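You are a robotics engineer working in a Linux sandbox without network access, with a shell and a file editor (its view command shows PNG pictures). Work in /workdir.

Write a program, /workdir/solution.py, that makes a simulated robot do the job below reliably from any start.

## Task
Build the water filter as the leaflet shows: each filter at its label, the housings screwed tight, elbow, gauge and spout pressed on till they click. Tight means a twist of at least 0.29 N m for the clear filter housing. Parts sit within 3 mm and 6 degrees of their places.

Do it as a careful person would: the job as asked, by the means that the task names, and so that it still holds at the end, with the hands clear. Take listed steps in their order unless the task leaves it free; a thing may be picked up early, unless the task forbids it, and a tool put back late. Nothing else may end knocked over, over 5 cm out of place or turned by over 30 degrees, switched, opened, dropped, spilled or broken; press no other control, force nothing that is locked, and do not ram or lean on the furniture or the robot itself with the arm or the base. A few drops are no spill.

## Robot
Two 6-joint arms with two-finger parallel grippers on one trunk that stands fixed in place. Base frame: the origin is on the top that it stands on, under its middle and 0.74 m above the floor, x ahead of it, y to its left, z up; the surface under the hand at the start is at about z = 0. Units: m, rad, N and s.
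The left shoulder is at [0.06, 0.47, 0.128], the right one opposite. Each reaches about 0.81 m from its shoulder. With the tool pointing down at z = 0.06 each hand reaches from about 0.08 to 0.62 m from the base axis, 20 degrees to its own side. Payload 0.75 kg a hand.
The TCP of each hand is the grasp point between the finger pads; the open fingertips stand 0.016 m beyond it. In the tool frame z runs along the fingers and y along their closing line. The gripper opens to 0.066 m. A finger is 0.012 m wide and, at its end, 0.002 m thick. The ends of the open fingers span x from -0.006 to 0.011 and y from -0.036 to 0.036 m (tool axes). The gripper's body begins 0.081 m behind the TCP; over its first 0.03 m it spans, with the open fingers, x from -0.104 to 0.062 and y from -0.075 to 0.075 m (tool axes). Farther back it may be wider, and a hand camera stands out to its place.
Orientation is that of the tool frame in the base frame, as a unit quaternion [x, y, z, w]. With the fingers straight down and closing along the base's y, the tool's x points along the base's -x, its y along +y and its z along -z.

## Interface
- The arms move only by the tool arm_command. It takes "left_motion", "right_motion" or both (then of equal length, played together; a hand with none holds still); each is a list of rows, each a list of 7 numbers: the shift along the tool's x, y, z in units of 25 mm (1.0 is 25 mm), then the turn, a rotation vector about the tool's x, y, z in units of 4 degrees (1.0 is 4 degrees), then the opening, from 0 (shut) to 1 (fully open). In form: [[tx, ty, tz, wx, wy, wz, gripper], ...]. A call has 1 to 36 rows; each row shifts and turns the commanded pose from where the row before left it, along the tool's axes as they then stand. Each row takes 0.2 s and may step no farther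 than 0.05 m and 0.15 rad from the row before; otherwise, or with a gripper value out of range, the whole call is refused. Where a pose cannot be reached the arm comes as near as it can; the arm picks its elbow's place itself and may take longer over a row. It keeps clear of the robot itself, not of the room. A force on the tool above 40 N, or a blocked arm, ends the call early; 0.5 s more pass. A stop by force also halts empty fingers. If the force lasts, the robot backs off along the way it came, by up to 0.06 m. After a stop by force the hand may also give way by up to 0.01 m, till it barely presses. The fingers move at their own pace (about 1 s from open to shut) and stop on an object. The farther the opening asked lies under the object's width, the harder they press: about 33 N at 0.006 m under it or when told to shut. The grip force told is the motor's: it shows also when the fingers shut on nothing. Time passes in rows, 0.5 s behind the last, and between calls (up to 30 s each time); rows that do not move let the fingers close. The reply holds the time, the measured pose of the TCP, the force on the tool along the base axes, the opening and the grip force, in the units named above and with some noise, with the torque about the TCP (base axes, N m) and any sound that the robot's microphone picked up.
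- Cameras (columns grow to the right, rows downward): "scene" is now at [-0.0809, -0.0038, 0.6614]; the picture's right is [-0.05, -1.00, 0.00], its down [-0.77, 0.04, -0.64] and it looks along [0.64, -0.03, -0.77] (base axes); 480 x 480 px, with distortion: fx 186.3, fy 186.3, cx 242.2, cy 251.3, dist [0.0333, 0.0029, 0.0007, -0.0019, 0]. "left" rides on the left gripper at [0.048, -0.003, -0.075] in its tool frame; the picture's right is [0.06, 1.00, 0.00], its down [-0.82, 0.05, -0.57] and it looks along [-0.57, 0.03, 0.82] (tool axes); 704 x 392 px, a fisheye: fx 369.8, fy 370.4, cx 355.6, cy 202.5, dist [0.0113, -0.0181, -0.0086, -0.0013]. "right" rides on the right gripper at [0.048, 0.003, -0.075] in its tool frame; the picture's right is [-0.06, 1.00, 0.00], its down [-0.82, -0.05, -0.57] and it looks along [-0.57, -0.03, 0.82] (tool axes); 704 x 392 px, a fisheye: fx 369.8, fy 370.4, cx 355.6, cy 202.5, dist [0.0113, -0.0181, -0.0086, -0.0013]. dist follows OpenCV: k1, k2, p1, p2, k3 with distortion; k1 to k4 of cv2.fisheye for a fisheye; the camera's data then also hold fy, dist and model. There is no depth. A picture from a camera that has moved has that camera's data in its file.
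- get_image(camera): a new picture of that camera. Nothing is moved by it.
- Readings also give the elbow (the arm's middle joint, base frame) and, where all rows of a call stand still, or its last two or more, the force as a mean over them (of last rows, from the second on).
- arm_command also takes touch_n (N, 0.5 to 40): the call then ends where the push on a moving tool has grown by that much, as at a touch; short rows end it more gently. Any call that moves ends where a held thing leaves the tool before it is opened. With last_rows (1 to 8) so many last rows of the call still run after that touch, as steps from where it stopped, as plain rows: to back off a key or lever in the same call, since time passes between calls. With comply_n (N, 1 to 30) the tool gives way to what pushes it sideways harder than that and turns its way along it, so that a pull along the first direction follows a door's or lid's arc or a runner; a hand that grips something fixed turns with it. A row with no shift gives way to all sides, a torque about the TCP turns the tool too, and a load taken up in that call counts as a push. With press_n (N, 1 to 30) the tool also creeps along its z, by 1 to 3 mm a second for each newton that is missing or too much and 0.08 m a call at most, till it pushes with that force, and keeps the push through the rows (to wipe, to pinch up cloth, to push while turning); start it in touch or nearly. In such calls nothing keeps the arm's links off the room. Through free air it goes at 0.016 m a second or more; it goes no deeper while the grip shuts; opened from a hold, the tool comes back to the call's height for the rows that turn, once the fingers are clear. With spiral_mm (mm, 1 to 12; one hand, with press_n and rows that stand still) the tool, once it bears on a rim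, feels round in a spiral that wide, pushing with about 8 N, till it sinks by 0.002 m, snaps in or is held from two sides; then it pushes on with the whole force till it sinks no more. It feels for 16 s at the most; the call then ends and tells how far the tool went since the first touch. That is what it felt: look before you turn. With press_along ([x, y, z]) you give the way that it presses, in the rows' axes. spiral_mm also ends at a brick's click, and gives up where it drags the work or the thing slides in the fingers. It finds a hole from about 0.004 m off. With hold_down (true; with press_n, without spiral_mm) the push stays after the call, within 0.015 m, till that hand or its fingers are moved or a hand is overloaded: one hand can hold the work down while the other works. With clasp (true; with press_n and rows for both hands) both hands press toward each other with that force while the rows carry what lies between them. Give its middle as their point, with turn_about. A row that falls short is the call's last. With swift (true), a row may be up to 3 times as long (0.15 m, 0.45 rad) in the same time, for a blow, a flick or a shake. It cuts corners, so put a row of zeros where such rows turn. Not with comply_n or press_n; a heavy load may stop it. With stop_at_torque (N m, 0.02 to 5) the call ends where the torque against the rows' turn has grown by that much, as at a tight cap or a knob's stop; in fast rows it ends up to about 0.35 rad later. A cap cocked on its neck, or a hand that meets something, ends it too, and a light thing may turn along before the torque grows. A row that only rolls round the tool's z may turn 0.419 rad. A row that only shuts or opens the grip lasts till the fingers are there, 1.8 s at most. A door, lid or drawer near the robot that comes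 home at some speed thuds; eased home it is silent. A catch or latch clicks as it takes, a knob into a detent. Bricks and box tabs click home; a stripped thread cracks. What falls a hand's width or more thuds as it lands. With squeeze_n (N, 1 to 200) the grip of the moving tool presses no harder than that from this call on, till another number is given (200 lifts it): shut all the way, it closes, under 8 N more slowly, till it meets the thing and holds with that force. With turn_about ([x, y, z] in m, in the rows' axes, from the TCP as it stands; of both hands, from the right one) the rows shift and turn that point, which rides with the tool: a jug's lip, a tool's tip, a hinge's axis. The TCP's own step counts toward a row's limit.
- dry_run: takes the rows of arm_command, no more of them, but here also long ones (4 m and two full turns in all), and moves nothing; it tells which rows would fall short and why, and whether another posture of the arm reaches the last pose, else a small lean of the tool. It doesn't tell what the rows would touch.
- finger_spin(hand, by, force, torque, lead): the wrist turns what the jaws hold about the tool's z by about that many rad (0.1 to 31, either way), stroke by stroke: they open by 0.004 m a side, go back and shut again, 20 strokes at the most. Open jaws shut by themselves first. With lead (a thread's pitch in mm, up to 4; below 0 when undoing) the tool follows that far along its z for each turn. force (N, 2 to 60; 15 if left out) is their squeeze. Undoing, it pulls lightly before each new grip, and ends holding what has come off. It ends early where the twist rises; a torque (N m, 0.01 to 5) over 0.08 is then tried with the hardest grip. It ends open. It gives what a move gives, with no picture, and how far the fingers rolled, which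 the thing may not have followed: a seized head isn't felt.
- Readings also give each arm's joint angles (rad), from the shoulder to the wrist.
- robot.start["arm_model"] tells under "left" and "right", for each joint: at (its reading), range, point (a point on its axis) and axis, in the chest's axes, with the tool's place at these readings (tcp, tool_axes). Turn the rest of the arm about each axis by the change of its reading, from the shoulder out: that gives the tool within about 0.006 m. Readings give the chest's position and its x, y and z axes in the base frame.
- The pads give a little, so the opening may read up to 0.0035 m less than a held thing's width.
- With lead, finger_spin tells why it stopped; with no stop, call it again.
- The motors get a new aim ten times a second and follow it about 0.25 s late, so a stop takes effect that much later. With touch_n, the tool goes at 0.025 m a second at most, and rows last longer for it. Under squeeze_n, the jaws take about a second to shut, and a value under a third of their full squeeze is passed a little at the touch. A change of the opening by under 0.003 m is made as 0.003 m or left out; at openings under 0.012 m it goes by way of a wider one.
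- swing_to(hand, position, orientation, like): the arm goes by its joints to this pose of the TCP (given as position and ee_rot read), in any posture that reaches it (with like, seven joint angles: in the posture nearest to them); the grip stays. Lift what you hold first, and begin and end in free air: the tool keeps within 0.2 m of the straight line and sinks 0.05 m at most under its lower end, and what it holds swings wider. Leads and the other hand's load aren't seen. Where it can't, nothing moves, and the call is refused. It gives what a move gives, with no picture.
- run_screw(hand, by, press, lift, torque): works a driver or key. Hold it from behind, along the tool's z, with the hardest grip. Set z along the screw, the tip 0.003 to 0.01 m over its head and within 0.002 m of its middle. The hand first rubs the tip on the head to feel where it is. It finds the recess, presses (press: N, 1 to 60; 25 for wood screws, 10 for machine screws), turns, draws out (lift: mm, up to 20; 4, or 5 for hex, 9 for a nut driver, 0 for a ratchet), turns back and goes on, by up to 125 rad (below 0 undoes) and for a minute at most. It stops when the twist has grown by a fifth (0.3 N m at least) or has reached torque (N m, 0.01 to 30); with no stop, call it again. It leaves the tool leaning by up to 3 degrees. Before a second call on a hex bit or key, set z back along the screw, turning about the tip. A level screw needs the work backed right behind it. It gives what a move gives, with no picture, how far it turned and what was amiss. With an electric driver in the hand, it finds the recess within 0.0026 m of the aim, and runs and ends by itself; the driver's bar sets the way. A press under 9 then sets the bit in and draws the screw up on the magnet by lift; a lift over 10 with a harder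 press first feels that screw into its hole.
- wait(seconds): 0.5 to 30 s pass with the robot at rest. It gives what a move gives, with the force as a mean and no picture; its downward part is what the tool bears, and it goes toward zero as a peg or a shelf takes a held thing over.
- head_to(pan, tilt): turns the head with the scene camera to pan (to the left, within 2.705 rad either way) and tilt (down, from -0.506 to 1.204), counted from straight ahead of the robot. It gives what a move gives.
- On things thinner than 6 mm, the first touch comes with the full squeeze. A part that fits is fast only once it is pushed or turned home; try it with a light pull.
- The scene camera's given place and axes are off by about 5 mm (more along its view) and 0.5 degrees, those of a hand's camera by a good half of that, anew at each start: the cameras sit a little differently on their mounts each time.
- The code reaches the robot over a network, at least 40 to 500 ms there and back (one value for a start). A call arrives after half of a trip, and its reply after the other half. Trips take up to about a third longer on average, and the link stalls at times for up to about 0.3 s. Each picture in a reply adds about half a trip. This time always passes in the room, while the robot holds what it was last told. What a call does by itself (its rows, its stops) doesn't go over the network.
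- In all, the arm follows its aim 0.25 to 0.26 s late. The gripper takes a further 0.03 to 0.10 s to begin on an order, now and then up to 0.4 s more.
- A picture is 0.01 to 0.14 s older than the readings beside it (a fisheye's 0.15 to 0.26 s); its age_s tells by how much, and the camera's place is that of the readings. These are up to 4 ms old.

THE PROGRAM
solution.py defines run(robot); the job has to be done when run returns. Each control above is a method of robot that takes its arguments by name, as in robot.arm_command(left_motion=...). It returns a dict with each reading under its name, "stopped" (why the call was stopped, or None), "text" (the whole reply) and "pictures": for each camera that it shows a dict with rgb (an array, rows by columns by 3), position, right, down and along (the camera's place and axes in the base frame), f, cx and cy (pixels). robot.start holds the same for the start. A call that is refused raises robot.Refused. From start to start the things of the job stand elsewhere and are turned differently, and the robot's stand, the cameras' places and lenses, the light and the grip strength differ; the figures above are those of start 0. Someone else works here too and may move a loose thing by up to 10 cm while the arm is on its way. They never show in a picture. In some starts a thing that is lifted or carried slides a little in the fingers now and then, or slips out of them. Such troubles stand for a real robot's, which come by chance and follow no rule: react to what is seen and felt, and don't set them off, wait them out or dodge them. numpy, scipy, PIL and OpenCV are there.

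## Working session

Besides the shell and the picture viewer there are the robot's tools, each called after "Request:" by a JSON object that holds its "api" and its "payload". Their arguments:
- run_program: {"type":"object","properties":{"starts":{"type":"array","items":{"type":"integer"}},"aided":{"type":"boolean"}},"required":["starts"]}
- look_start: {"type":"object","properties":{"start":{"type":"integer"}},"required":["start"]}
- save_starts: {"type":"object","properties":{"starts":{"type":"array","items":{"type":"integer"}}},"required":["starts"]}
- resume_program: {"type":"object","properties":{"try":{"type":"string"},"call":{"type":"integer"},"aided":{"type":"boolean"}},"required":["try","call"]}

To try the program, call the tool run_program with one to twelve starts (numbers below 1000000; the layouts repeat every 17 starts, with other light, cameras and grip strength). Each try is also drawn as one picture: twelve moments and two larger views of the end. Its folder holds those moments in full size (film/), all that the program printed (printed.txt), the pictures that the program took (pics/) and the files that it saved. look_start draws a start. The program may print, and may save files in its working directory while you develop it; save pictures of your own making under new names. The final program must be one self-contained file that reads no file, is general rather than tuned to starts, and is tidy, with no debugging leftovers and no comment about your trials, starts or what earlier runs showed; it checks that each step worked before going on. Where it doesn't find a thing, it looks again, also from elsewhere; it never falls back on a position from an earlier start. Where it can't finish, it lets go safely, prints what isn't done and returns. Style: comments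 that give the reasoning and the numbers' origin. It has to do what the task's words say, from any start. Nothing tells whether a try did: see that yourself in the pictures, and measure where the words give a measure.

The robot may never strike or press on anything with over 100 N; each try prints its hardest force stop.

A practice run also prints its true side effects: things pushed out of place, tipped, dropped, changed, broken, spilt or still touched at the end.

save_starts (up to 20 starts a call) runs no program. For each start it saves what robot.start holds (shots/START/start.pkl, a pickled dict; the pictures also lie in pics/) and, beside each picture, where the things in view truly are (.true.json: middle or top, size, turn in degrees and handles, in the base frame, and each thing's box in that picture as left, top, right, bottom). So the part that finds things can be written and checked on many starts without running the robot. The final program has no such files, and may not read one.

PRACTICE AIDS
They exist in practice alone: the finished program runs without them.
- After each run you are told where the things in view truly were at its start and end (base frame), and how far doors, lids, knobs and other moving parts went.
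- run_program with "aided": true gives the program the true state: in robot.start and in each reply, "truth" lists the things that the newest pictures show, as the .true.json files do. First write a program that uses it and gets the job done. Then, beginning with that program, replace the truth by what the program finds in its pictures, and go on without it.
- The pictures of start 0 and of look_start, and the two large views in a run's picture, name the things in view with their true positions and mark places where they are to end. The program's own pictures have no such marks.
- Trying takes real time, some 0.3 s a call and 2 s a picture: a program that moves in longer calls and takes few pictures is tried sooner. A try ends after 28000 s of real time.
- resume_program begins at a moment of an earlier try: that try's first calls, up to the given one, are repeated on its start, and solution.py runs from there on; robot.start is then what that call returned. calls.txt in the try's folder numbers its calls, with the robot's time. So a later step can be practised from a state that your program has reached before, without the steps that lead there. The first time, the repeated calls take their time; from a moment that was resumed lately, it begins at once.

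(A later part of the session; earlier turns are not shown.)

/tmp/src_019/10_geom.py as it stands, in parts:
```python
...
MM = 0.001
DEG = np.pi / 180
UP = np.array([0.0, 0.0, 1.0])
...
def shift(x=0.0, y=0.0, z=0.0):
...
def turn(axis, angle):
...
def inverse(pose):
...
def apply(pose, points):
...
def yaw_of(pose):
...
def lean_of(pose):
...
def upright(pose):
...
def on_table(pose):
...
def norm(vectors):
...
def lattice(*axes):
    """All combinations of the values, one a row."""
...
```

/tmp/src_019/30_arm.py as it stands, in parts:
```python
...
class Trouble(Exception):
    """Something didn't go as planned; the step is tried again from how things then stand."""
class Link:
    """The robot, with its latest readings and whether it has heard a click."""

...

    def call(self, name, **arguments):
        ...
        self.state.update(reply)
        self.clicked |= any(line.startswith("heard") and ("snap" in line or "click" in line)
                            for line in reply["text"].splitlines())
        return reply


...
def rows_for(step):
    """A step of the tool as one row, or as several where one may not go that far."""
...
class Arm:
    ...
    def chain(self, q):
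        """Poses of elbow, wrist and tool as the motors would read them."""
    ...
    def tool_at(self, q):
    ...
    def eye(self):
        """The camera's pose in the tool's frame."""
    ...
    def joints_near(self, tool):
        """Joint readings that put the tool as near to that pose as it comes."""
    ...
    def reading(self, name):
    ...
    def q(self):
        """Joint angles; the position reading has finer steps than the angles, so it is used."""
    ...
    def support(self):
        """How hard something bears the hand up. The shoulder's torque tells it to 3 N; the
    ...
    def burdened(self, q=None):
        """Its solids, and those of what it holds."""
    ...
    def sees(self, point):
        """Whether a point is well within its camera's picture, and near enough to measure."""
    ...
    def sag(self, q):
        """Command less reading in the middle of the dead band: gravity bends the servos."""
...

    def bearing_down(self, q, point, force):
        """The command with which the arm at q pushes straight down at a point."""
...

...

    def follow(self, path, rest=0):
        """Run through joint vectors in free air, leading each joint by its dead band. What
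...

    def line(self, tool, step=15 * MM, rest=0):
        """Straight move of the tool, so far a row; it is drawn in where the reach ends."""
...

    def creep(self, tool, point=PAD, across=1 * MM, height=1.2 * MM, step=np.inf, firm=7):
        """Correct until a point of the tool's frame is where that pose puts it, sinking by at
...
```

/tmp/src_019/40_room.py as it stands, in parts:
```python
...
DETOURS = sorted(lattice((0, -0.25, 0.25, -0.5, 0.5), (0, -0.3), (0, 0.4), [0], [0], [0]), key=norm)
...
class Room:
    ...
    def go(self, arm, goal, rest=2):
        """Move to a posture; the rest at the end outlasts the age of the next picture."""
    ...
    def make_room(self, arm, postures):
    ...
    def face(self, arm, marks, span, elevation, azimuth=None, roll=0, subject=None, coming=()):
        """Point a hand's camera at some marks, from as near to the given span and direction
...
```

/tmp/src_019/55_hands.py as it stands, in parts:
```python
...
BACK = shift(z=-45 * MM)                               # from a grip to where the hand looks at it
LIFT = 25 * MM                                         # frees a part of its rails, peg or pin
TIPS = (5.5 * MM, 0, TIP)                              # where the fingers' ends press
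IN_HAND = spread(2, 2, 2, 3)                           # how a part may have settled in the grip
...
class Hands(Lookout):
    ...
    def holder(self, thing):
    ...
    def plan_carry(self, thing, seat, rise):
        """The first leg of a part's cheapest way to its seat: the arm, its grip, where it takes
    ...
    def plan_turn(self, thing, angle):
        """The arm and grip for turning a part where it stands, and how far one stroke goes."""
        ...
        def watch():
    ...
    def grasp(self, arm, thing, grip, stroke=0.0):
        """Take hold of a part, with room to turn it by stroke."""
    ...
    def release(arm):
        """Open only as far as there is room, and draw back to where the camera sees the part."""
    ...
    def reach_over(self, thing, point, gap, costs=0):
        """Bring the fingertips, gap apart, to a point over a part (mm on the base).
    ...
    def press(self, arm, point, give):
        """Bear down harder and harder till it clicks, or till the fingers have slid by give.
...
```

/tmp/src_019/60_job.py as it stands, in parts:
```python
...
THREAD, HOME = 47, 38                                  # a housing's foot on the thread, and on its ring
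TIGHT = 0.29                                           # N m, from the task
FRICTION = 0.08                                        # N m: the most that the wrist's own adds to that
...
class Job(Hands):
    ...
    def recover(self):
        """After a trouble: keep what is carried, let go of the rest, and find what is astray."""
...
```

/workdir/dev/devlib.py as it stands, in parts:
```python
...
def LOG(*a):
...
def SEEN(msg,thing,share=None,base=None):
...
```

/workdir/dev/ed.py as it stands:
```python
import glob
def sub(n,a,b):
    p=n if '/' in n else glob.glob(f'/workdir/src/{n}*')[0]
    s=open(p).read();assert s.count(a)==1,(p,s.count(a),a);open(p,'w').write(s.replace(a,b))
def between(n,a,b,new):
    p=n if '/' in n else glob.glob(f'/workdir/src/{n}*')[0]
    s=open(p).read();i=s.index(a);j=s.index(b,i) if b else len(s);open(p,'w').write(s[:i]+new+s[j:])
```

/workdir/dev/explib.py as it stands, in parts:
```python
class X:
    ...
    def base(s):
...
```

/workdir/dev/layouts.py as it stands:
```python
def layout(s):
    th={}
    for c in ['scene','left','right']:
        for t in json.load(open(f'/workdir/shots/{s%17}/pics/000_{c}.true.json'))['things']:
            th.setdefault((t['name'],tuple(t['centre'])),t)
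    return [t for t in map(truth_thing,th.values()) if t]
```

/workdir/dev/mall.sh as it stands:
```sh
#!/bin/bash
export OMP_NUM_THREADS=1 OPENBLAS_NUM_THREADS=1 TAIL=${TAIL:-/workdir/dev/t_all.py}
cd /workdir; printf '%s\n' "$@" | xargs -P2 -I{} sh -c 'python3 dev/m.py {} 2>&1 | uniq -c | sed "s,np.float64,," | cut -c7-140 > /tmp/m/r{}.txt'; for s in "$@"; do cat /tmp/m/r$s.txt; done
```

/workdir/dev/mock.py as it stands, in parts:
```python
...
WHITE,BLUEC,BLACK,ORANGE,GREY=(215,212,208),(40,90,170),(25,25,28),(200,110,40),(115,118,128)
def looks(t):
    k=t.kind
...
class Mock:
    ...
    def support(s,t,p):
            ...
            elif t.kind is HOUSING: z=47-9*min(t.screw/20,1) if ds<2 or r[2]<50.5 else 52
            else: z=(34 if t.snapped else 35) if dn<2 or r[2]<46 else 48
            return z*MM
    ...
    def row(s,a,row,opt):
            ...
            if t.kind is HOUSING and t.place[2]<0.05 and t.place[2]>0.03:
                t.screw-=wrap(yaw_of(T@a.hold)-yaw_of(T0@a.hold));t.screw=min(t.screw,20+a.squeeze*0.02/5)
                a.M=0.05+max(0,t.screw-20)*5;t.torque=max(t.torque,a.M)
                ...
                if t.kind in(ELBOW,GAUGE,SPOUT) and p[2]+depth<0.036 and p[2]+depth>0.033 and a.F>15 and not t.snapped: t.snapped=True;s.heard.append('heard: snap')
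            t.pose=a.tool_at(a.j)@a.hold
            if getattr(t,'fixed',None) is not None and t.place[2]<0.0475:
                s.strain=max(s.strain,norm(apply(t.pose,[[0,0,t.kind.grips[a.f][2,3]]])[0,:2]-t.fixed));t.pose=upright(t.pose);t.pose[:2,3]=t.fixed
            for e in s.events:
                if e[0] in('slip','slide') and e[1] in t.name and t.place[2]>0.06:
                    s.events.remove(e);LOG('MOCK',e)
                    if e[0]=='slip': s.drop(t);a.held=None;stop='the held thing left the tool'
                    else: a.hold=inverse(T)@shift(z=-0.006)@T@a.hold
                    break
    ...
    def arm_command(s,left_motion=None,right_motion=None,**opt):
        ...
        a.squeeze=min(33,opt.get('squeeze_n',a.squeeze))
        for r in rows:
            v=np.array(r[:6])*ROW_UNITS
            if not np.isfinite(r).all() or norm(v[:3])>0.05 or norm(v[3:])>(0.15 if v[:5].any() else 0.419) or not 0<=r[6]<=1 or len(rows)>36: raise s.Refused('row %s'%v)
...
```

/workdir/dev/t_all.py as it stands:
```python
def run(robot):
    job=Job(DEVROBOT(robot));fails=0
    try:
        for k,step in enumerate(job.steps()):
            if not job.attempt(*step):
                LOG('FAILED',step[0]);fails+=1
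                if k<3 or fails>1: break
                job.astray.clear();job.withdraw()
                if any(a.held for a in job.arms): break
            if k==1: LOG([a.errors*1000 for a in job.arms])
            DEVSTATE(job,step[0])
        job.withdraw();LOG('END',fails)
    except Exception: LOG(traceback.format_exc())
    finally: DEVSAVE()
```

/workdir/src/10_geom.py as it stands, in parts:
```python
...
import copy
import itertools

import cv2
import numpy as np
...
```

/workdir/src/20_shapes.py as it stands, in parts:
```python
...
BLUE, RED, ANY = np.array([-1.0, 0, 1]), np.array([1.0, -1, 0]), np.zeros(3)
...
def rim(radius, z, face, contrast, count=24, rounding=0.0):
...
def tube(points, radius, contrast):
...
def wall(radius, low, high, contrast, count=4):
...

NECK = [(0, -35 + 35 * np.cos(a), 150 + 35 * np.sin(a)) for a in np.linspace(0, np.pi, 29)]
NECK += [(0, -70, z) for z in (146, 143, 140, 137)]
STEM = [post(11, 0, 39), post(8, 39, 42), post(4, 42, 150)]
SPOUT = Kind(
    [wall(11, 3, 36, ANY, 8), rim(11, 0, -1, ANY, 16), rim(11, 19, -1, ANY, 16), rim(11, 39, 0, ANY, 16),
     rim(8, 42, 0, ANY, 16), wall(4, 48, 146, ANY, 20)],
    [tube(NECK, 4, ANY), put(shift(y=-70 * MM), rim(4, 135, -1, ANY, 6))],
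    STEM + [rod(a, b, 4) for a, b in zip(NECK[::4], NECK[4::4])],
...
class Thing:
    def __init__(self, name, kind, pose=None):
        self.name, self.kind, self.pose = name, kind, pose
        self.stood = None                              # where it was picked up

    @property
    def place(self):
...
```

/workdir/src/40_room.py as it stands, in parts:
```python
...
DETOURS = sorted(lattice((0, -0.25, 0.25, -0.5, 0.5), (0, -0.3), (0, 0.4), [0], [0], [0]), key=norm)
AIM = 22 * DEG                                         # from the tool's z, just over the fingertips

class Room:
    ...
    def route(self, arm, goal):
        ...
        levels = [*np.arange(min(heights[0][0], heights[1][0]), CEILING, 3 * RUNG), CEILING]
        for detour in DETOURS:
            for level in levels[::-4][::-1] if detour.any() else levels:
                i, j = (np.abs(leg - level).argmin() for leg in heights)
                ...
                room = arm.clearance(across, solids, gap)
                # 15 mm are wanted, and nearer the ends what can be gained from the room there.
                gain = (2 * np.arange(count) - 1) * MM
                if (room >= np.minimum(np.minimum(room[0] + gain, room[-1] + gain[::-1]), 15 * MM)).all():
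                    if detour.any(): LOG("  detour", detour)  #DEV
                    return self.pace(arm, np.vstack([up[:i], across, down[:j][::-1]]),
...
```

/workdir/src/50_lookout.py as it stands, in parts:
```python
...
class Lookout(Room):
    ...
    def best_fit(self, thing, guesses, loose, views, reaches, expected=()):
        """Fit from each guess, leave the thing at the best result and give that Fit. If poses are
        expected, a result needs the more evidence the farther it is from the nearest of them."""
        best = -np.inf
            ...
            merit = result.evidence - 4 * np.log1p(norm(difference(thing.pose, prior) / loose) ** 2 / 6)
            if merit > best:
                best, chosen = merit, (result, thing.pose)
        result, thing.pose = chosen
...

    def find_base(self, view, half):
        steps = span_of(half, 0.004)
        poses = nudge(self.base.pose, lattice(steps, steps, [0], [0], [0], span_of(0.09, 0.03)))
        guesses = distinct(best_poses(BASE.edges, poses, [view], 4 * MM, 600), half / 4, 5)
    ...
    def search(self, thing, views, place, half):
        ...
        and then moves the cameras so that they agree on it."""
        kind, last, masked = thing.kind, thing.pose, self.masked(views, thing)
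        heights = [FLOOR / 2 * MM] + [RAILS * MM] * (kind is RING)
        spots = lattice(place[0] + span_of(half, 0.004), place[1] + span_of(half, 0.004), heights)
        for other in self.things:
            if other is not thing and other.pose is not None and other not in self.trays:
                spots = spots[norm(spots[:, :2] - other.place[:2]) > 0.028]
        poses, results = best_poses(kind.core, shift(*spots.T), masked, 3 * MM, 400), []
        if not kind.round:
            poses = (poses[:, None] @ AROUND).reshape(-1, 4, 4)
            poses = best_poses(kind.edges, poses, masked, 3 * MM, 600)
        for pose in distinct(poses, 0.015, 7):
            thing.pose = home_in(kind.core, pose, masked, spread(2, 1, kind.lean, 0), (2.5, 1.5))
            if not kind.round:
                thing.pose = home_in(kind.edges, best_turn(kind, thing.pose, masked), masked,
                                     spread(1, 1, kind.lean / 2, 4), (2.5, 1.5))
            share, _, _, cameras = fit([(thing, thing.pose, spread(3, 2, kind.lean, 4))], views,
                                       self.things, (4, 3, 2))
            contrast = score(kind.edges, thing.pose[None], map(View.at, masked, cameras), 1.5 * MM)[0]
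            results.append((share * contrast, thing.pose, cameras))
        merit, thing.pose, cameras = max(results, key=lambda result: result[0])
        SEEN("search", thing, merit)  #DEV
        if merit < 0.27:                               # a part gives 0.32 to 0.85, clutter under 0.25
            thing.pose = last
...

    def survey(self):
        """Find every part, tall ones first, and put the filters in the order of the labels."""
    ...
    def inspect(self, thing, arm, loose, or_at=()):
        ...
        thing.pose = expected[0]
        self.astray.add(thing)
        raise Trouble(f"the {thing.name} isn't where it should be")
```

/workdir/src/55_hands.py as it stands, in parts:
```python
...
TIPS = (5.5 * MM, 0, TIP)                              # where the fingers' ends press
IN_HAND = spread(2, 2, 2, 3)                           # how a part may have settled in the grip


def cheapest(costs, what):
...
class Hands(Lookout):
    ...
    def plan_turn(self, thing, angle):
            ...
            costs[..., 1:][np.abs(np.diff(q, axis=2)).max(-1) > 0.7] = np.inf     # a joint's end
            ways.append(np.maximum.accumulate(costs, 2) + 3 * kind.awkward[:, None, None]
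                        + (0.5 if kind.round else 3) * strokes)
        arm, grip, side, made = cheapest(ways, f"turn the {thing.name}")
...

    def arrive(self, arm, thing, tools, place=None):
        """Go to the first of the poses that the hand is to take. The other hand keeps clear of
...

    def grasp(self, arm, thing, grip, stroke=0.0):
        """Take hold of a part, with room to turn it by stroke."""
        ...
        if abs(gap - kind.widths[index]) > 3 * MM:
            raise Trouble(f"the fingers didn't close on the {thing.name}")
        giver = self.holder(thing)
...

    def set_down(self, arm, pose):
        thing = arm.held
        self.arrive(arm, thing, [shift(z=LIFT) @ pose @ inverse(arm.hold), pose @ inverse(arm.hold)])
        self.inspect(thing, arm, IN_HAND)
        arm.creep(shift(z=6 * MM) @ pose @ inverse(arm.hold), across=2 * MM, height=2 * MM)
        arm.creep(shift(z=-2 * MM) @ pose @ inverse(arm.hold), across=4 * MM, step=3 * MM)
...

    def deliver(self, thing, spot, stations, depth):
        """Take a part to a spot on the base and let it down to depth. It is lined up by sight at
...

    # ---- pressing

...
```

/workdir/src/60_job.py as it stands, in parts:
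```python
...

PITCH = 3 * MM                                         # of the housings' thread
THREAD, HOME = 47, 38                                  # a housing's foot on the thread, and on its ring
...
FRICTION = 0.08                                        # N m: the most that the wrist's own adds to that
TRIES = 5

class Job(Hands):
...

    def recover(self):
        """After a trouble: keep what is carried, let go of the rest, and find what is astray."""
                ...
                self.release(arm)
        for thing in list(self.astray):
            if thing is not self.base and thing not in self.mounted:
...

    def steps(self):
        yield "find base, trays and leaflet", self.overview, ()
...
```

```bash
cd /workdir && cat > /tmp/e30.py <<'E'
exec(open('dev/ed.py').read())
sub('30','''    """The robot, with its latest readings and whether it has heard a click."""''',
'''    """The robot, with its latest readings and whether a fitting has clicked (and not popped off)."""''')
between('30','''        self.clicked |= any(''','''        return reply''','''        for line in reply["text"].splitlines():
            for sound in re.findall("snap|click|pop", line) if line.startswith("heard") else ():
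                self.clicked = sound != "pop"
''')
sub('10','import itertools\n','import itertools\nimport re\n')
between('30','''    def bearing_down(''','''    def follow(''','''    def give(self, q, point):
        """How far the command must lead for each newton that the arm pushes down at a point."""
        moved = self.tool_at(q + 1e-5 * np.eye(6)) @ inverse(self.tool_at(q))
        return (point[2] - apply(moved, [point])[:, 0, 2]) / 1e-5 / self.STIFFNESS

    def bearing_down(self, q, point, force):
        """The command with which the arm at q pushes straight down, against its own friction."""
        return q + [0, 0.01, 0.002, 0, 0, 0] + force * self.give(q, point)

    def send(self, rows, **options):
        rows = [[*map(float, row), self.gap / OPEN] for row in rows]
        for first in range(0, len(rows), 36):
            stopped = self.link.call("arm_command", **{self.side + "_motion": rows[first:first + 36]},
                                     **options)["stopped"]
            if self.held:
                self.held.pose = self.tool @ self.hold
            if stopped:
                self.slack = np.zeros(6)
                if "spiral_mm" not in options or "left the tool" in stopped:
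                    raise Trouble(f"the {self.side} arm {stopped}")

    def play(self, aims, rest=0, **options):
        """One row for each joint vector in aims, then rows at rest."""
        aims = np.vstack([self.q + self.slack, aims])
        if np.isnan(aims).any():
            raise Trouble(f"out of the {self.side} arm's reach")
        poses = self.chain(aims + self.sag(aims))[-1]
        rows = [row for step in inverse(poses[:-1]) @ poses[1:] for row in rows_for(step)]
        self.send(rows + [np.zeros(6)] * rest, **options)
        self.slack = aims[-1] - self.q

''')
between('30','''    def creep(''',None,'''    def creep(self, tool, point=PAD, across=1 * MM, height=1.5 * MM, step=np.inf, firm=7):
        """Correct until a point of the tool's frame is where that pose puts it, sinking by at
        most step at a time, or until something bears the hand up with firm newtons.
        Gives how far above its goal the point has stayed."""
        goal = apply(tool, [point])[0]
        for left in range(12, -1, -1):
            miss = apply(self.tool, [point])[0] - goal
            LOG("    creep", miss / MM, "sup %.1f" % self.support(), "bend %.2f" % (self.q[2] - self.crook), self.slack[1:3] * 1000)  #DEV
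            if self.support() > firm:
                self.ease()
                break
            # Each correction lands about 0.5 mm off, so the later ones are judged more mildly.
            mild = 1 + max(7 - left, 0) / 7
            if not left or (abs(miss[2]) < mild * height and norm(miss[:2]) < mild * across):
                break
            aside = miss[:2] * (norm(miss[:2]) < across)
            self.line(shift(*aside, max(miss[2] - step, 0)) @ tool, 4 * MM)
        return miss[2]

    def ease(self):
        """Take back, bit by bit, the part of the command that only presses."""
        for _ in range(4):
            if self.support() > 4:
                self.play([self.q + self.slack - 0.6 * self.support() * self.give(self.q, self.tool[:3, 3])])
                LOG("    ease", self.tool[:3, 3] / MM, "sup %.1f" % self.support())  #DEV

    def feel_for_hole(self):
        """Rub what rests on an edge round in a spiral, till it sinks."""
        before = self.tool  #DEV
        self.send(np.zeros((3, 6)), spiral_mm=3, press_n=5, press_along=(-self.tool[2, :3]).tolist())
        LOG("    spiral", (self.tool - before)[:3, 3] / MM, self.reading("wrist_force"), "sup %.1f" % self.support())  #DEV
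        self.slack = self.bearing_down(self.q, self.tool[:3, 3], self.support() / 2) - self.q
        self.ease()

    def arc(self, centre, angle):
        """Joint vectors that turn the tool about an upright axis, starting where it is."""
        tool = self.tool
        rolling = tool[2, 2] < -np.cos(4 * DEG) and norm(tool[:2, 3] - centre[:2]) < 3 * MM
        angles = np.linspace(0, angle, int(abs(angle) / (0.25 if rolling else 0.125)) + 2)
        if rolling:
            return np.clip(self.q - np.outer(angles, np.eye(6)[5]), *self.ends.T)
        return self.joints_near(shift(*centre) @ turn("z", angles) @ shift(*-centre) @ tool)

    def twist(self):
        """The torque against a clockwise turn. Of all joints the wrist's roll has the least
        friction, but in a leaning hand it bears only a part."""
        moment, axis = self.reading("moment"), self.chain(self.q)[-1][:3, 2]
        return min(moment[2] + 0.1, moment @ axis / axis[2])

    def jaws(self, gap, **options):
        self.gap = gap
        self.play([self.q + self.slack], **options)
        return float(self.reading("finger_gap"))


''')
E
python3 /tmp/e30.py; tail -c 200 src/30_arm.py | cat -A | tail -5; head -3 src/40_room.py
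```

```text
        self.gap = gap$
        self.play([self.q + self.slack], **options)$
        return float(self.reading("finger_gap"))$
$
$
# ------------------------------------------------------------------ ways through the room
# Choices are made by cost: about 1 for a mild drawback, infinite for the impossible.
```

```bash
cd /workdir && cat > /tmp/e40.py <<'E'
exec(open('dev/ed.py').read())
sub('30','min(moment[2] + 0.1, moment @ axis / axis[2])','min(moment[2], moment @ axis / axis[2])')
sub('30','''"""The torque against a clockwise turn. Of all joints the wrist's roll has the least
        friction, but in a leaning hand it bears only a part."""''','''"""The torque against a clockwise turn: the lesser of what is read about the vertical and
        of what the wrist's roll, the joint with the least friction, makes of it."""''')
# ---- room
sub('40','''AIM = 22''','''SLIDE = 24 * MM                                        # how far a load may slide down in the fingers
AIM = 22''')
sub('40','''        for detour in DETOURS:
''','''        for detour, slide in itertools.product(DETOURS, (SLIDE, 0) if arm.held else (0,)):
''')
sub('40','''                # 15 mm are wanted''','''                if slide:
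                    load = apply(shift(z=-slide) @ arm.tool_at(across) @ arm.hold, arm.held.kind.skin)
                    room = np.minimum(room, distance(load, solids) + 12 * MM)
                # 15 mm are wanted''')
sub('40','''if detour.any(): LOG("  detour", detour)  #DEV''','''if detour.any() or (arm.held and not slide): LOG("  detour", detour, slide)  #DEV''')
# ---- shapes
sub('20','''        self.stood = None                              # where it was picked up
''','''        self.stood = None                              # where it was picked up
        self.home = None                               # where it comes to rest on the base: spot, height
''')
# ---- lookout
sub('50','''            if merit > best:
''','''            merit -= 2 * any(prior is pose for pose in expected[1:])
            if merit > best:
''')
sub('50','''expected, a result needs the more evidence the farther it is from the nearest of them."""''',
'''expected (the likeliest first), a result needs the more evidence the farther it is from them."""''')
between('50','''        kind, last, masked = thing.kind''','''            contrast = score(''','''        kind, last, masked = thing.kind, thing.pose, self.masked(views, thing)
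        heights = [FLOOR / 2 * MM] + [RAILS * MM] * (kind is RING)
        spots = lattice(place[0] + span_of(half, 0.004), place[1] + span_of(half, 0.004), heights)
        spots[distance(spots, self.base.solids()) < 0, 2] = PLATE * MM
        for other in self.things:
            if other is not thing and other.pose is not None and other not in self.trays:
                spots = spots[norm(spots[:, :2] - other.place[:2]) > 0.028]
        poses, results = best_poses(kind.core, shift(*spots.T), masked, 3 * MM, 400), []
        if not kind.round:
            poses = (poses[:, None] @ AROUND).reshape(-1, 4, 4)
            poses = best_poses(kind.edges, poses, masked, 3 * MM, 600)
        poses, height, lean = distinct(poses, 0.015, 7), 1, kind.lean
        if thing.home:                                 # it may have fallen onto its place, or an edge
            poses, height, lean = [*poses, self.seat(*thing.home)], 4, 6
        for pose in poses:
            thing.pose = home_in(kind.core, pose, masked, spread(2, height, lean, 0), (2.5, 1.5))
            if not kind.round:
                thing.pose = home_in(kind.edges, best_turn(kind, thing.pose, masked), masked,
                                     spread(1, 1, lean / 2, 4), (2.5, 1.5))
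            share, _, _, cameras = fit([(thing, thing.pose, spread(3, 2, lean, 4))], views,
                                       self.things, (4, 3, 2))
''')
sub('50','''    def survey(self):''','''    def find_again(self, thing):
        """Find a thing that has been moved, or has fallen."""
        arm = min(self.arms, key=lambda arm: norm(arm.shoulder - thing.place) + bool(arm.held))
        if thing is not self.base:
            self.find(arm, [thing], thing.place)
            self.mounted.discard(thing)
            if thing.home and norm(thing.place - self.seat(*thing.home)[:3, 3]) < 10 * MM:
                self.mounted.add(thing)
        elif self.face(arm, [thing.place + PIN * MM * UP], 0.33, 68, subject=thing):
            old = thing.pose
            share = self.find_base(self.look(arm), 0.11, 0.3).share
            new, thing.pose = thing.pose, old
            SEEN("again", thing, share)  #DEV
            if share > 0.45:
                self.move_base(on_table(new))

    def survey(self):''')
sub('50','''    def find_base(self, view, half):''','''    def find_base(self, view, half, yaw=0.09):''')
sub('50','''[0], [0], [0], span_of(0.09, 0.03)''','''[0], [0], [0], span_of(yaw, 0.03)''')
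# ---- hands
sub('55','''IN_HAND = spread(2, 2, 2, 3)                           # how a part may have settled in the grip
''','''IN_HAND = spread(2, 2, 2, 3)                           # how a part may have settled in the grip
LET_GO = spread(2, 2, 3.5, 3)                          # and on its seat, where it has some play
''')
sub('55','''+ 3 * kind.awkward[:, None, None]
''','''+ (kind.awkward + 2 * kind.tilted)[:, None, None]
''')
between('55','''    def arrive(''','''    def grasp(''','''    def watch(self, arm, thing, place, coming=()):
        """Have a hand look at a place on the base from the side. A housing comes from high up,
        and it is the spout's neck that tells how it is turned."""
        tall = thing.kind is (SPOUT if thing in self.mounted else HOUSING)
        marks = np.r_[place[:2], 0] + lattice([-15, 15], [-15, 15], [SOCKET + 4] + [195] * tall) * MM
        self.face(arm, marks, 0.25 if tall else 0.19, 50 if tall and thing.kind is SPOUT else 32,
                  subject=thing, coming=coming)

    def arrive(self, arm, thing, tools, place=None):
        """Go to the first of the poses that the hand is to take. The other hand keeps clear of
        them all; given a place on the base, it watches that."""
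        postures, other = arm.joints_near(np.array(tools)), self.other(arm)
        coming = [solid for q in postures for solid in arm.burdened(q)]
        if place is not None:
            self.watch(other, thing, place, coming)
        if other.held is not thing:
            self.make_room(arm, postures)
        self.go(arm, postures[0])
        if place is not None and not other.sees(place):
            self.watch(other, thing, place, coming)

    def come_to(self, arm, thing, tools):
        """Stop short of the first of these poses, and look at the part."""
        mounted = thing in self.mounted
        self.arrive(arm, thing, [*tools @ BACK, *tools], thing.place if mounted else None)
        self.inspect(thing, arm, LET_GO if mounted else spread(3, 2, thing.kind.lean, 4))

''')
sub('55','''            raise Trouble(f"the fingers didn't close''','''            self.astray.add(thing)
            raise Trouble(f"the fingers didn't close''')
sub('55','''    def set_down(self, arm, pose):''','''    def inspect_load(self, arm, loose=IN_HAND):
        self.inspect(arm.held, arm, loose, shift(z=-SLIDE * np.arange(1, 4) / 3) @ arm.held.pose)

    def set_down(self, arm, pose):''')
sub('55','''        self.inspect(thing, arm, IN_HAND)
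        arm.creep(shift(z=6''','''        self.inspect_load(arm)
        arm.creep(shift(z=6''')
between('55','''    def deliver(''','''    # ---- pressing''','''    def pick_up(self, thing, seat, rise):
        """Get a part into a hand that can put it on its seat, coming from rise above it.
        Gives the arm, and by how many steps the part will be turned there."""
        for _ in range(3):
            arm, grip, relay, steps = self.plan_carry(thing, seat, rise)
            if arm.held is not thing:
                standing = not self.holder(thing)
                self.grasp(arm, thing, grip)
                if standing:
                    thing.stood = thing.pose
                    arm.line(shift(z=LIFT) @ arm.tool, 7 * MM)
            if relay is None:
                return arm, steps
            if thing.kind is SPOUT:
                self.arrive(arm, thing, [relay @ AROUND[steps] @ inverse(arm.hold)])
            else:
                self.set_down(arm, relay @ AROUND[steps])
        raise Trouble(f"the {thing.name} didn't get within reach of its place")

    def deliver(self, thing, stations, depth):
        """Take a part to its spot on the base and let it down to depth. It is lined up by sight at
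        each of the stations, heights just over where it has to fit (all in mm). Gives the arm."""
        def seat(height, steps=0):
            return self.seat(thing.home[0], height) @ AROUND[steps]

        def tool(height):
            return seat(height, steps) @ inverse(arm.hold)

        def sink(height):
            return arm.creep(tool(height), arm.hold[:3, 3], 3 * MM, step=5 * MM) < 3 * MM

        arm, steps = self.pick_up(thing, seat(depth), (stations[0] + 10 - depth) * MM)
        self.arrive(arm, thing, [shift(z=SLIDE) @ tool(stations[0]), tool(depth), tool(depth) @ BACK],
                    seat(PLATE)[:3, 3])
        self.inspect_load(arm)
        for station in stations:
            for _ in range(3):
                arm.creep(tool(station), arm.hold[:3, 3], across=0.6 * MM)
                self.inspect_load(arm, IN_HAND / 2)
                miss = thing.place - seat(station)[:3, 3]
                LOG("  station", station, "miss", miss / MM)  #DEV
                if norm(miss[:2]) < 1 * MM and abs(miss[2]) < 2.5 * MM:
                    break
            below = depth if station == stations[-1] else station - 9
            if not sink(below):
                arm.feel_for_hole()
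                if not sink(below):
                    raise Trouble(f"the {thing.name} caught on an edge")
        self.mounted.add(thing)
        return arm

''')
# ---- job
between('60','''TRIES = 5''','''    def recover(''','''TRIES = 8


class Job(Hands):
    """The leaflet's steps. Each goes on from how things stand, so it can be tried again."""

    def askew(self, thing):
        return 0.0 if thing.kind.round else yaw_of(self.on_base(thing))

    def check(self, thing, spot, height):
        """A part has to sit within 3 mm and 6 degrees; the pictures tell it to about 0.5 mm."""
        pose = self.on_base(thing)
        off = max(norm(pose[:2, 3] / MM - spot), pose[2, 3] / MM - height)
        LOG("  check", thing.name, pose[:3, 3] / MM - [*spot, height], "lean %.1f" % (lean_of(pose) / DEG))  #DEV
        return off < 2.5 and lean_of(pose) < 5 * DEG

    def seat_ring(self, ring, spot):
        """The finger inside the ring can't pass the socket, so the ring is let go just over it.
        It mostly sticks on the way down, tilted; then the open fingers push it home."""
        ring.home = spot, PLATE + 6
        for _ in range(5):
            if ring in self.mounted:
                across_slope = np.abs(AROUND[:, :3, 0] @ self.on_base(ring)[:3, 2])
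                arm = self.reach_over(ring, (*spot, SOCKET + 6), 50.5 * MM, 15 * across_slope)
                down = (PLATE + 3) * MM - apply(inverse(self.base.pose) @ arm.tool, [TIPS])[0, 2]
                arm.creep(shift(z=down) @ arm.tool, TIPS, 2 * MM, step=6 * MM, firm=14)
                arm.line(shift(z=20 * MM) @ arm.tool, 7 * MM)
            else:
                arm = self.deliver(ring, [PIN + 3, SOCKET + 2], SOCKET + 2)
            self.release(arm)
            ring.pose = self.seat(spot, PLATE)
            self.inspect(ring, arm, spread(2, 6, 10, 1), [self.seat(*ring.home)])
            if self.check(ring, spot, PLATE):
                return
            if norm(self.on_base(ring)[:2, 3] / MM - spot) > 8:
                self.mounted.discard(ring)
        raise Trouble("the ring doesn't lie flat round its socket")

    def seat_filter(self, thing, spot):
        thing.home = spot, SOCKET
        if thing not in self.mounted or not self.check(thing, *thing.home):
            self.mounted.discard(thing)
            arm = self.deliver(thing, [PIN + 4], SOCKET)
            self.release(arm)
            self.inspect(thing, arm, IN_HAND / 2)
        if not self.check(thing, *thing.home):
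            raise Trouble("the filter doesn't sit on its pin")

    def screw_on(self, housing, spot):
        """Three turns clockwise take a housing from the thread's start down to its ring."""
        housing.home = spot, THREAD
        if housing not in self.mounted:
            self.release(self.deliver(housing, [SOCKET + 105, SOCKET + 4], THREAD))
        housing.pose = self.seat(spot, np.clip(self.on_base(housing)[2, 3] / MM, HOME, THREAD))
        arm, grip, stroke = self.plan_turn(housing, -6 * np.pi)
        self.grasp(arm, housing, grip, stroke)
        start, axis = arm.tool, housing.place
        to_go = np.clip(self.on_base(housing)[2, 3] / MM - HOME, 0, THREAD - HOME) * MM / LEAD
        tight = False
        for turned in np.arange(0, to_go + 4 * np.pi, -stroke):
            if turned:
                arm.jaws(OPEN)
                arm.follow(arm.arc(axis, -stroke)[1:])
                arm.creep(shift(z=-LEAD * min(turned, to_go)) @ start, height=3 * MM)
            tight = self.turn_down(arm, axis, stroke, to_go - turned - 1.5)    # 0.7 mm to spare
            LOG("  stroke %.1f of %.1f" % (turned - stroke, to_go), (arm.tool - start)[:3, 3] / MM)  #DEV
            if tight:
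                break
        self.release(arm)
        housing.pose = self.seat(spot, HOME)
        self.inspect(housing, arm, spread(1, 3, 1, 1), [self.seat(*housing.home)])
        if not (self.check(housing, spot, HOME) and tight):
            raise Trouble("the housing isn't down tight on its ring")
        collar = put(shift(*np.r_[spot, HOME] * MM), COLLAR)          # stands in for the hidden socket
        self.base.kind.edges = np.vstack([self.base.kind.edges, collar])

    @staticmethod
    def turn_down(arm, axis, stroke, free):
        """One stroke; beyond the angle that is surely free it goes by quarter radians, to feel the
        twist. (A stop on torque comes late and then turns back.) Gives whether it got well over tight.
        The squeeze is so light that the fingers slip before the thread is harmed."""
        path = arm.arc(axis, stroke)
        quarters = np.maximum(np.linspace(0, -stroke, len(path))[1:] - free, 0) // 0.25
        squeeze = 14
        arm.jaws(0, squeeze_n=squeeze)
        for piece in np.split(path[1:], np.flatnonzero(np.diff(quarters)) + 1):
            arm.play([arm.bearing_down(q, axis, 5) for q in piece], 2, squeeze_n=squeeze)
            twist = arm.twist()
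            LOG("    twist %.2f" % twist, len(piece), squeeze, arm.reading("wrist_force"), arm.reading("moment") * 100, arm.reading("gripper_force"))  #DEV
            if twist > TIGHT + 2 * FRICTION:
                break
            squeeze += 4 * bool(twist > 3 * FRICTION)
        arm.play(piece[-1:])
        return twist > TIGHT + 2 * FRICTION

    def press_on(self, fitting, spot):
        """A fitting turns on its nipple until it has clicked, and not after. So it is pressed in
        the grip that has turned it right; if that slips, the shut fingers press on its top."""
        fitting.home = spot, PLATE + 2
        for _ in range(8):
            if self.link.clicked and abs(self.askew(fitting)) < 4.5 * DEG:
                return
            arm = self.take_and_turn(fitting)
            if abs(self.askew(fitting)) < 3 * DEG:
                self.press(arm, fitting.place, (16 if fitting.kind is SPOUT else 5) * MM)
            self.release(arm)
            self.inspect(fitting, arm, LET_GO)
            if not self.link.clicked and fitting.kind is not SPOUT and abs(self.askew(fitting)) < 3.5 * DEG:
                arm = self.reach_over(fitting, (*spot, PLATE + fitting.kind.height / MM + 4), 0)
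                self.press(arm, fitting.place, 12 * MM)
                self.release(arm)
                self.inspect(fitting, arm, LET_GO)
        raise Trouble(f"the {fitting.name} didn't click on straight")

    def take_and_turn(self, fitting):
        """Put a fitting on its nipple or take hold of it there, and turn it as nearly right as
        this grip allows. One that has clicked on askew is pulled off first. Gives the arm."""
        if fitting in self.mounted:
            arm, grip, stroke = self.plan_turn(fitting, -self.askew(fitting))
            self.grasp(arm, fitting, grip, stroke)
            if self.link.clicked and abs(self.askew(fitting)) > 4.5 * DEG:
                arm.line(shift(z=1.4 * LIFT) @ arm.tool, 4 * MM)
                if self.link.clicked:
                    raise Trouble(f"the {fitting.name} doesn't come off")
                self.mounted.discard(fitting)
        if fitting not in self.mounted:
            arm, stroke = self.deliver(fitting, [NIPPLE + 4], PLATE + 2), 0
            if fitting.kind is SPOUT:
                self.watch(self.other(arm), fitting, fitting.place, arm.solids(arm.joints_near(arm.tool @ BACK)))
        for _ in range(4):
            if abs(stroke) > 1.5 * DEG and not self.link.clicked:
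                arm.follow(arm.arc(fitting.place, stroke)[1:], 2)
            self.inspect(fitting, arm, IN_HAND)
            stroke = -self.askew(fitting)
            if not 1.5 * DEG < abs(stroke) < 10 * DEG:
                break
        return arm

''')
sub('60','''PITCH = 3 * MM                                         # of the housings' thread''','''LEAD = 3 * MM / (2 * np.pi)                            # of the housings' thread, for each radian''')
between('60','''        for thing in list(self.astray):''','''    def steps(''','''        while self.astray:
            self.find_again(self.astray.pop())

''')
E
python3 /tmp/e40.py; grep -n "upright\|MIX_UPS" src/*.py dev/mock.py | cut -c1-100
```

```text
src/10_geom.py:66:def upright(pose):
src/20_shapes.py:60:    """A solid is a pose and (half sizes, radius of its upright corners)."""
src/30_arm.py:292:        """Joint vectors that turn the tool about an upright axis, starting where 
src/50_lookout.py:10:MIX_UPS = (shift(np.array([[0], [-0.09], [0.09]])) @ turn("z", [0, np.pi])).res
src/50_lookout.py:83:                guesses = (guesses[:, None] @ MIX_UPS).reshape(-1, 4, 4)
dev/mock.py:45:        t.pose=upright(t.pose);t.pose[2,3]=s.support(t,t.place)
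dev/mock.py:67:                s.strain=max(s.strain,norm(apply(t.pose,[[0,0,t.kind.grips[a.f][2,3]]
```

```bash
cd /workdir && cat > /tmp/e41.py <<'E'
exec(open('dev/ed.py').read())
sub('50','''            self.mounted.discard(thing)
            if thing.home and norm(thing.place - self.seat(*thing.home)[:3, 3]) < 10 * MM:
                self.mounted.add(thing)
''','''            self.mounted.discard(thing)
            off = thing.place - self.seat(*thing.home)[:3, 3]
            if norm(off[:2]) < 6 * MM and off[2] < 10 * MM:
                self.mounted.add(thing)
''')
sub('10','''def upright(pose):
    return shift(*pose[:3, 3]) @ turn("z", yaw_of(pose))


''','')
sub('dev/mock.py','''def looks(t):''','''def upright(pose): return shift(*pose[:3, 3]) @ turn("z", yaw_of(pose))
def looks(t):''')
sub('dev/mock.py','if dn<2 or r[2]<46','if dn<0.8 or r[2]<46')
sub('dev/mock.py','''            t.pose=a.tool_at(a.j)@a.hold
''','''            t.pose=a.tool_at(a.j)@a.hold
            if t.snapped and t.place[2]>0.044: t.snapped=False;s.heard.append('heard: pop')
''')
sub('dev/mock.py','''        for r in rows:
            s.t+=0.2;''','''        if 'spiral_mm' in opt:
            P=apply(s.base.pose,np.c_[SOCKETS+NIPPLES,[0]*6]*MM);d=(P-a.held.place)[:,:2];d=d[norm(d).argmin()];LOG('MOCK spiral',d/MM,opt)
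            if norm(d)<0.004:
                dz=s.support(a.held,a.held.place+[*d,0])-a.held.place[2];a.j=a.joints_near(shift(*d,dz)@a.tool_at(a.j));c=a.bearing_down(a.j,a.held.place,3);a.cmd=a.chain(c+a.sag(c))[-1]
        for r in rows:
            s.t+=0.2;''')
sub('dev/mock.py',"else: a.hold=inverse(T)@shift(z=-0.006)@T@a.hold","else: a.hold=inverse(T)@shift(z=-e[2])@T@a.hold")
sub('dev/mock.py',"and e[1] in t.name and t.place[2]>0.06:","and e[1] in t.name and t.place[2]>0.06 and (e[0]=='slide' or norm((t.place-s.base.place)[:2])<e[2]):")
sub('dev/mock.py',"20+a.squeeze*0.02/5","20+a.squeeze*0.02/5")
sub('20','''NECK = [(0, -35 + 35 * np.cos(a), 150 + 35 * np.sin(a)) for a in np.linspace(0, np.pi, 29)]
NECK += [(0, -70, z) for z in (146, 143, 140, 137)]
STEM = [post(11, 0, 39), post(8, 39, 42), post(4, 42, 150)]''','''NECK = [(0, -35 + 35 * np.cos(a), 151.5 + 35 * np.sin(a)) for a in np.linspace(0, np.pi, 29)]
NECK += [(0, -70, z) for z in (147, 144, 141, 138)]
STEM = [post(11, 0, 40), post(8, 40, 43), post(4, 43, 151.5)]''')
sub('20','''rim(11, 19, -1, ANY, 16), rim(11, 39, 0, ANY, 16),
     rim(8, 42, 0, ANY, 16), wall(4, 48, 146, ANY, 20)],
    [tube(NECK, 4, ANY), put(shift(y=-70 * MM), rim(4, 135, -1, ANY, 6))],''','''rim(11, 20, -1, ANY, 16), rim(11, 40, 0, ANY, 16),
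     rim(8, 43, 0, ANY, 16), wall(4.3, 48, 146, ANY, 20)],
    [tube(NECK, 4.3, ANY), put(shift(y=-70 * MM), rim(4.3, 136, -1, ANY, 6))],''')
E
cp src/20_shapes.py /tmp/20_before.py; export OMP_NUM_THREADS=1 OPENBLAS_NUM_THREADS=1; python3 dev/i1.py 019 spout | tail -4 | cut -c1-200; python3 /tmp/e41.py;  python3 dev/i1.py 019 spout | tail -4| cut -c1-200; cat dev/i1.py dev/replay.py
```

```text
/019_start6 985 ('spout', 'held') press_on 0.76 [ 3.   0.2  2.4 -3.4] tilt 3
('spout', 'base') 16 share [54. 68.] mean [1.3 0.3 0.5 0.1] sd [2.7 1.2 1.2 1.6]
('spout', 'held') 28 share [55. 67.] mean [ 0.5 -0.4  2.1  0.8] sd [2.5 1.8 1.4 1.7]
('spout', 'tray') 4 share [63. 65.] mean [-0.8  1.9 -1.3  0.6] sd [3.9 1.4 2.2 2. ]
/019_start6 1014 ('spout', 'base') press_on 0.63 [3.4 0.9 0.  5. ] tilt 5
('spout', 'base') 16 share [48. 67.] mean [ 0.8  0.2  0.2 -0.2] sd [2.6 0.9 1.3 2.4]
('spout', 'held') 28 share [57. 72.] mean [ 0.5 -0.6  1.2  0.7] sd [2.7 2.  1.  1.6]
('spout', 'tray') 4 share [68. 73.] mean [ 0.5  2.  -2.   4.3] sd [ 2.8  1.5  2.1 12.7]
exec(open('/workdir/dev/pre3.py').read())
rows={}
for r in runs(*sys.argv[1].split(',')):
    for e in cases(r):
        if len(sys.argv)>2 and e['name'] not in sys.argv[2]: continue
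        w,t,a=setup(r,e);_S.clear()
        loose,alt=e['loose'],e.get('alt',[])
        if '019' in r.d:
            if e['caller']=='deliver' and loose[0]>0.0015: alt=list(shift(z=-np.array([8,16,24])*MM)@t.pose)
            if e['caller']=='seat_ring': alt=[shift(z=w.base.place[2]+0.034-t.place[2])@t.pose]
            if t.kind is SPOUT and t in w.mounted and a.held is not t: loose=spread(3,1,4,3)
            if t.kind is SPOUT and e['caller']!='come_to' or t.kind is SPOUT and t in w.mounted: er=error(r,e,t.pose,w.base.pose,t.kind)[0];t.pose=shift(z=-er[2]*MM)@t.pose@turn('z',(2-er[3])*DEG)
        try: w.inspect(t,a,loose,alt)
        except Trouble as x: print(r.st,e['i'],x);continue
        err,tr=error(r,e,t.pose,w.base.pose,t.kind)
        if tr is None: continue
        key=t.name,'held' if a.held is t else 'base' if t in w.mounted else 'tray';rows.setdefault(key,[]).append(np.r_[_S[-1][1]*100,err])
        if key[1]!='tray' and (norm(err[:2])>2.2+tr[1]*t.kind.height*17.5*(0.5 if t.kind is not SPOUT else 2) or abs(err[2])>2.5 or abs(err[3])>3) or abs(err[3])>5: print(r.d[-11:],e['i'],key,e['caller'],'%.2f'%_S[-1][1],err,'tilt',tr[1])
for k,v in sorted(rows.items()):
    v=np.array(v);print(k,len(v),'share',np.percentile(v[:,0],[0,50]).round(),'mean',np.median(v[:,1:],0),'sd',v[:,1:].std(0))
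# replay.py run start : runs that try's own program on its recorded replies, dumps the state before each inspect
import sys,os,pickle,glob,copy,numpy as np
from PIL import Image
n,st=sys.argv[1],int(sys.argv[2]);d=f'/workdir/runs/{n}_start{st}';C=pickle.load(open(d+'/calls.pkl','rb'))
F=sorted((f for f in glob.glob(d+'/pics/*.png') if not f.split('/')[-1].startswith('000')),key=lambda f:int(f.split('/')[-1].split('_')[0]));P=[i for i,c in enumerate(C) if c[0]=='get_image']
class Rob:
    class Refused(Exception): pass
    start=C[0][2];i=0
    def __getattr__(s,name):
        def f(**a):
            s.i+=1;c=C[s.i];assert c[0]==name,(s.i,name)
            if isinstance(c[2],str): raise s.Refused(c[2])
            r=copy.deepcopy(c[2])
            if name=='get_image': r['pictures'][a['camera']]['rgb']=np.array(Image.open(F[P.index(s.i)]))[...,:3]
            return r
        return f
os.makedirs(f'/tmp/rp/{n}_{st}',exist_ok=True);os.chdir(f'/tmp/rp/{n}_{st}');g={};exec(compile(open(d+'/solution.py').read(),d+'/solution.py','exec'),g);D=[];rob=Rob();old=g['Lookout'].inspect
def inspect(s,thing,arm,loose,*a,**k):
    T=s.things;e=dict(i=rob.i,thing=T.index(thing),arm=s.arms.index(arm),loose=loose,poses=[t.pose for t in T],mounted=[T.index(t) for t in s.mounted],edges=s.base.kind.edges,
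        arms=[(x.errors,T.index(x.held) if x.held else None,x.hold,x.grip) for x in s.arms],caller=sys._getframe(1).f_code.co_name,name=thing.name,alt=list(a[0]) if a else []);D.append(e)
    try: return old(s,thing,arm,loose,*a,**k)
    finally: e['result']=thing.pose,s.base.pose;e['j']=rob.i
g['Lookout'].inspect=inspect;g['print']=lambda *a,**k:print(*a,**k) if 'file' in k else None
g['run'](rob);pickle.dump(D,open(d+'/inspects.pkl','wb'));print(n,st,len(D),rob.i,len(C)-1)
```

```bash
cd /workdir && dev/mall.sh 0 1 2 3 4 5 6 7 8 9 10 11 12 13 14 15 16
```

```text
1 0 BAD ['ring', 'sediment', 'ring', 'carbon', 'ring', 'resin', 'housing', 'housing', 'housing', 'elbow', 'gauge', 'spout'] sim 117s c
1 ring 1: the fingers didn't close on the ring
1 1 BAD ['ring', 'sediment', 'ring', 'carbon', 'ring', 'resin', 'housing', 'housing', 'housing', 'elbow', 'gauge', 'spout'] sim 151s c
1 2 BAD ['ring', 'sediment', 'ring', 'carbon', 'ring', 'resin', 'housing', 'housing', 'housing', 'elbow', 'gauge', 'spout'] sim 113s c
1 3 BAD ['ring', 'sediment', 'ring', 'carbon', 'ring', 'resin', 'housing', 'housing', 'housing', 'elbow', 'gauge', 'spout'] sim 117s c
1 4 BAD ['ring', 'sediment', 'ring', 'carbon', 'ring', 'resin', 'housing', 'housing', 'housing', 'elbow', 'gauge', 'spout'] sim 118s c
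1 5 BAD ['ring', 'sediment', 'ring', 'carbon', 'ring', 'resin', 'housing', 'housing', 'housing', 'elbow', 'gauge', 'spout'] sim 117s c
1 ring 1: the fingers didn't close on the ring
1 6 BAD ['ring', 'sediment', 'ring', 'carbon', 'ring', 'resin', 'housing', 'housing', 'housing', 'elbow', 'gauge', 'spout'] sim 149s c
1 7 BAD ['ring', 'sediment', 'ring', 'carbon', 'ring', 'resin', 'housing', 'housing', 'housing', 'elbow', 'gauge', 'spout'] sim 117s c
1 8 BAD ['ring', 'sediment', 'ring', 'carbon', 'ring', 'resin', 'housing', 'housing', 'housing', 'elbow', 'gauge', 'spout'] sim 113s c
1 9 BAD ['ring', 'sediment', 'ring', 'carbon', 'ring', 'resin', 'housing', 'housing', 'housing', 'elbow', 'gauge', 'spout'] sim 115s c
1 10 BAD ['ring', 'sediment', 'ring', 'carbon', 'ring', 'resin', 'housing', 'housing', 'housing', 'elbow', 'gauge', 'spout'] sim 113s 
1 11 BAD ['ring', 'sediment', 'ring', 'carbon', 'ring', 'resin', 'housing', 'housing', 'housing', 'elbow', 'gauge', 'spout'] sim 116s 
1 12 BAD ['ring', 'sediment', 'ring', 'carbon', 'ring', 'resin', 'housing', 'housing', 'housing', 'elbow', 'gauge', 'spout'] sim 118s 
1 13 BAD ['ring', 'sediment', 'ring', 'carbon', 'ring', 'resin', 'housing', 'housing', 'housing', 'elbow', 'gauge', 'spout'] sim 117s 
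1 14 BAD ['ring', 'sediment', 'ring', 'carbon', 'ring', 'resin', 'housing', 'housing', 'housing', 'elbow', 'gauge', 'spout'] sim 121s 
1 15 BAD ['ring', 'sediment', 'ring', 'carbon', 'ring', 'resin', 'housing', 'housing', 'housing', 'elbow', 'gauge', 'spout'] sim 119s 
1 ring 1: the fingers didn't close on the ring
1 16 BAD ['ring', 'sediment', 'ring', 'carbon', 'ring', 'resin', 'housing', 'housing', 'housing', 'elbow', 'gauge', 'spout'] sim 166s 
```

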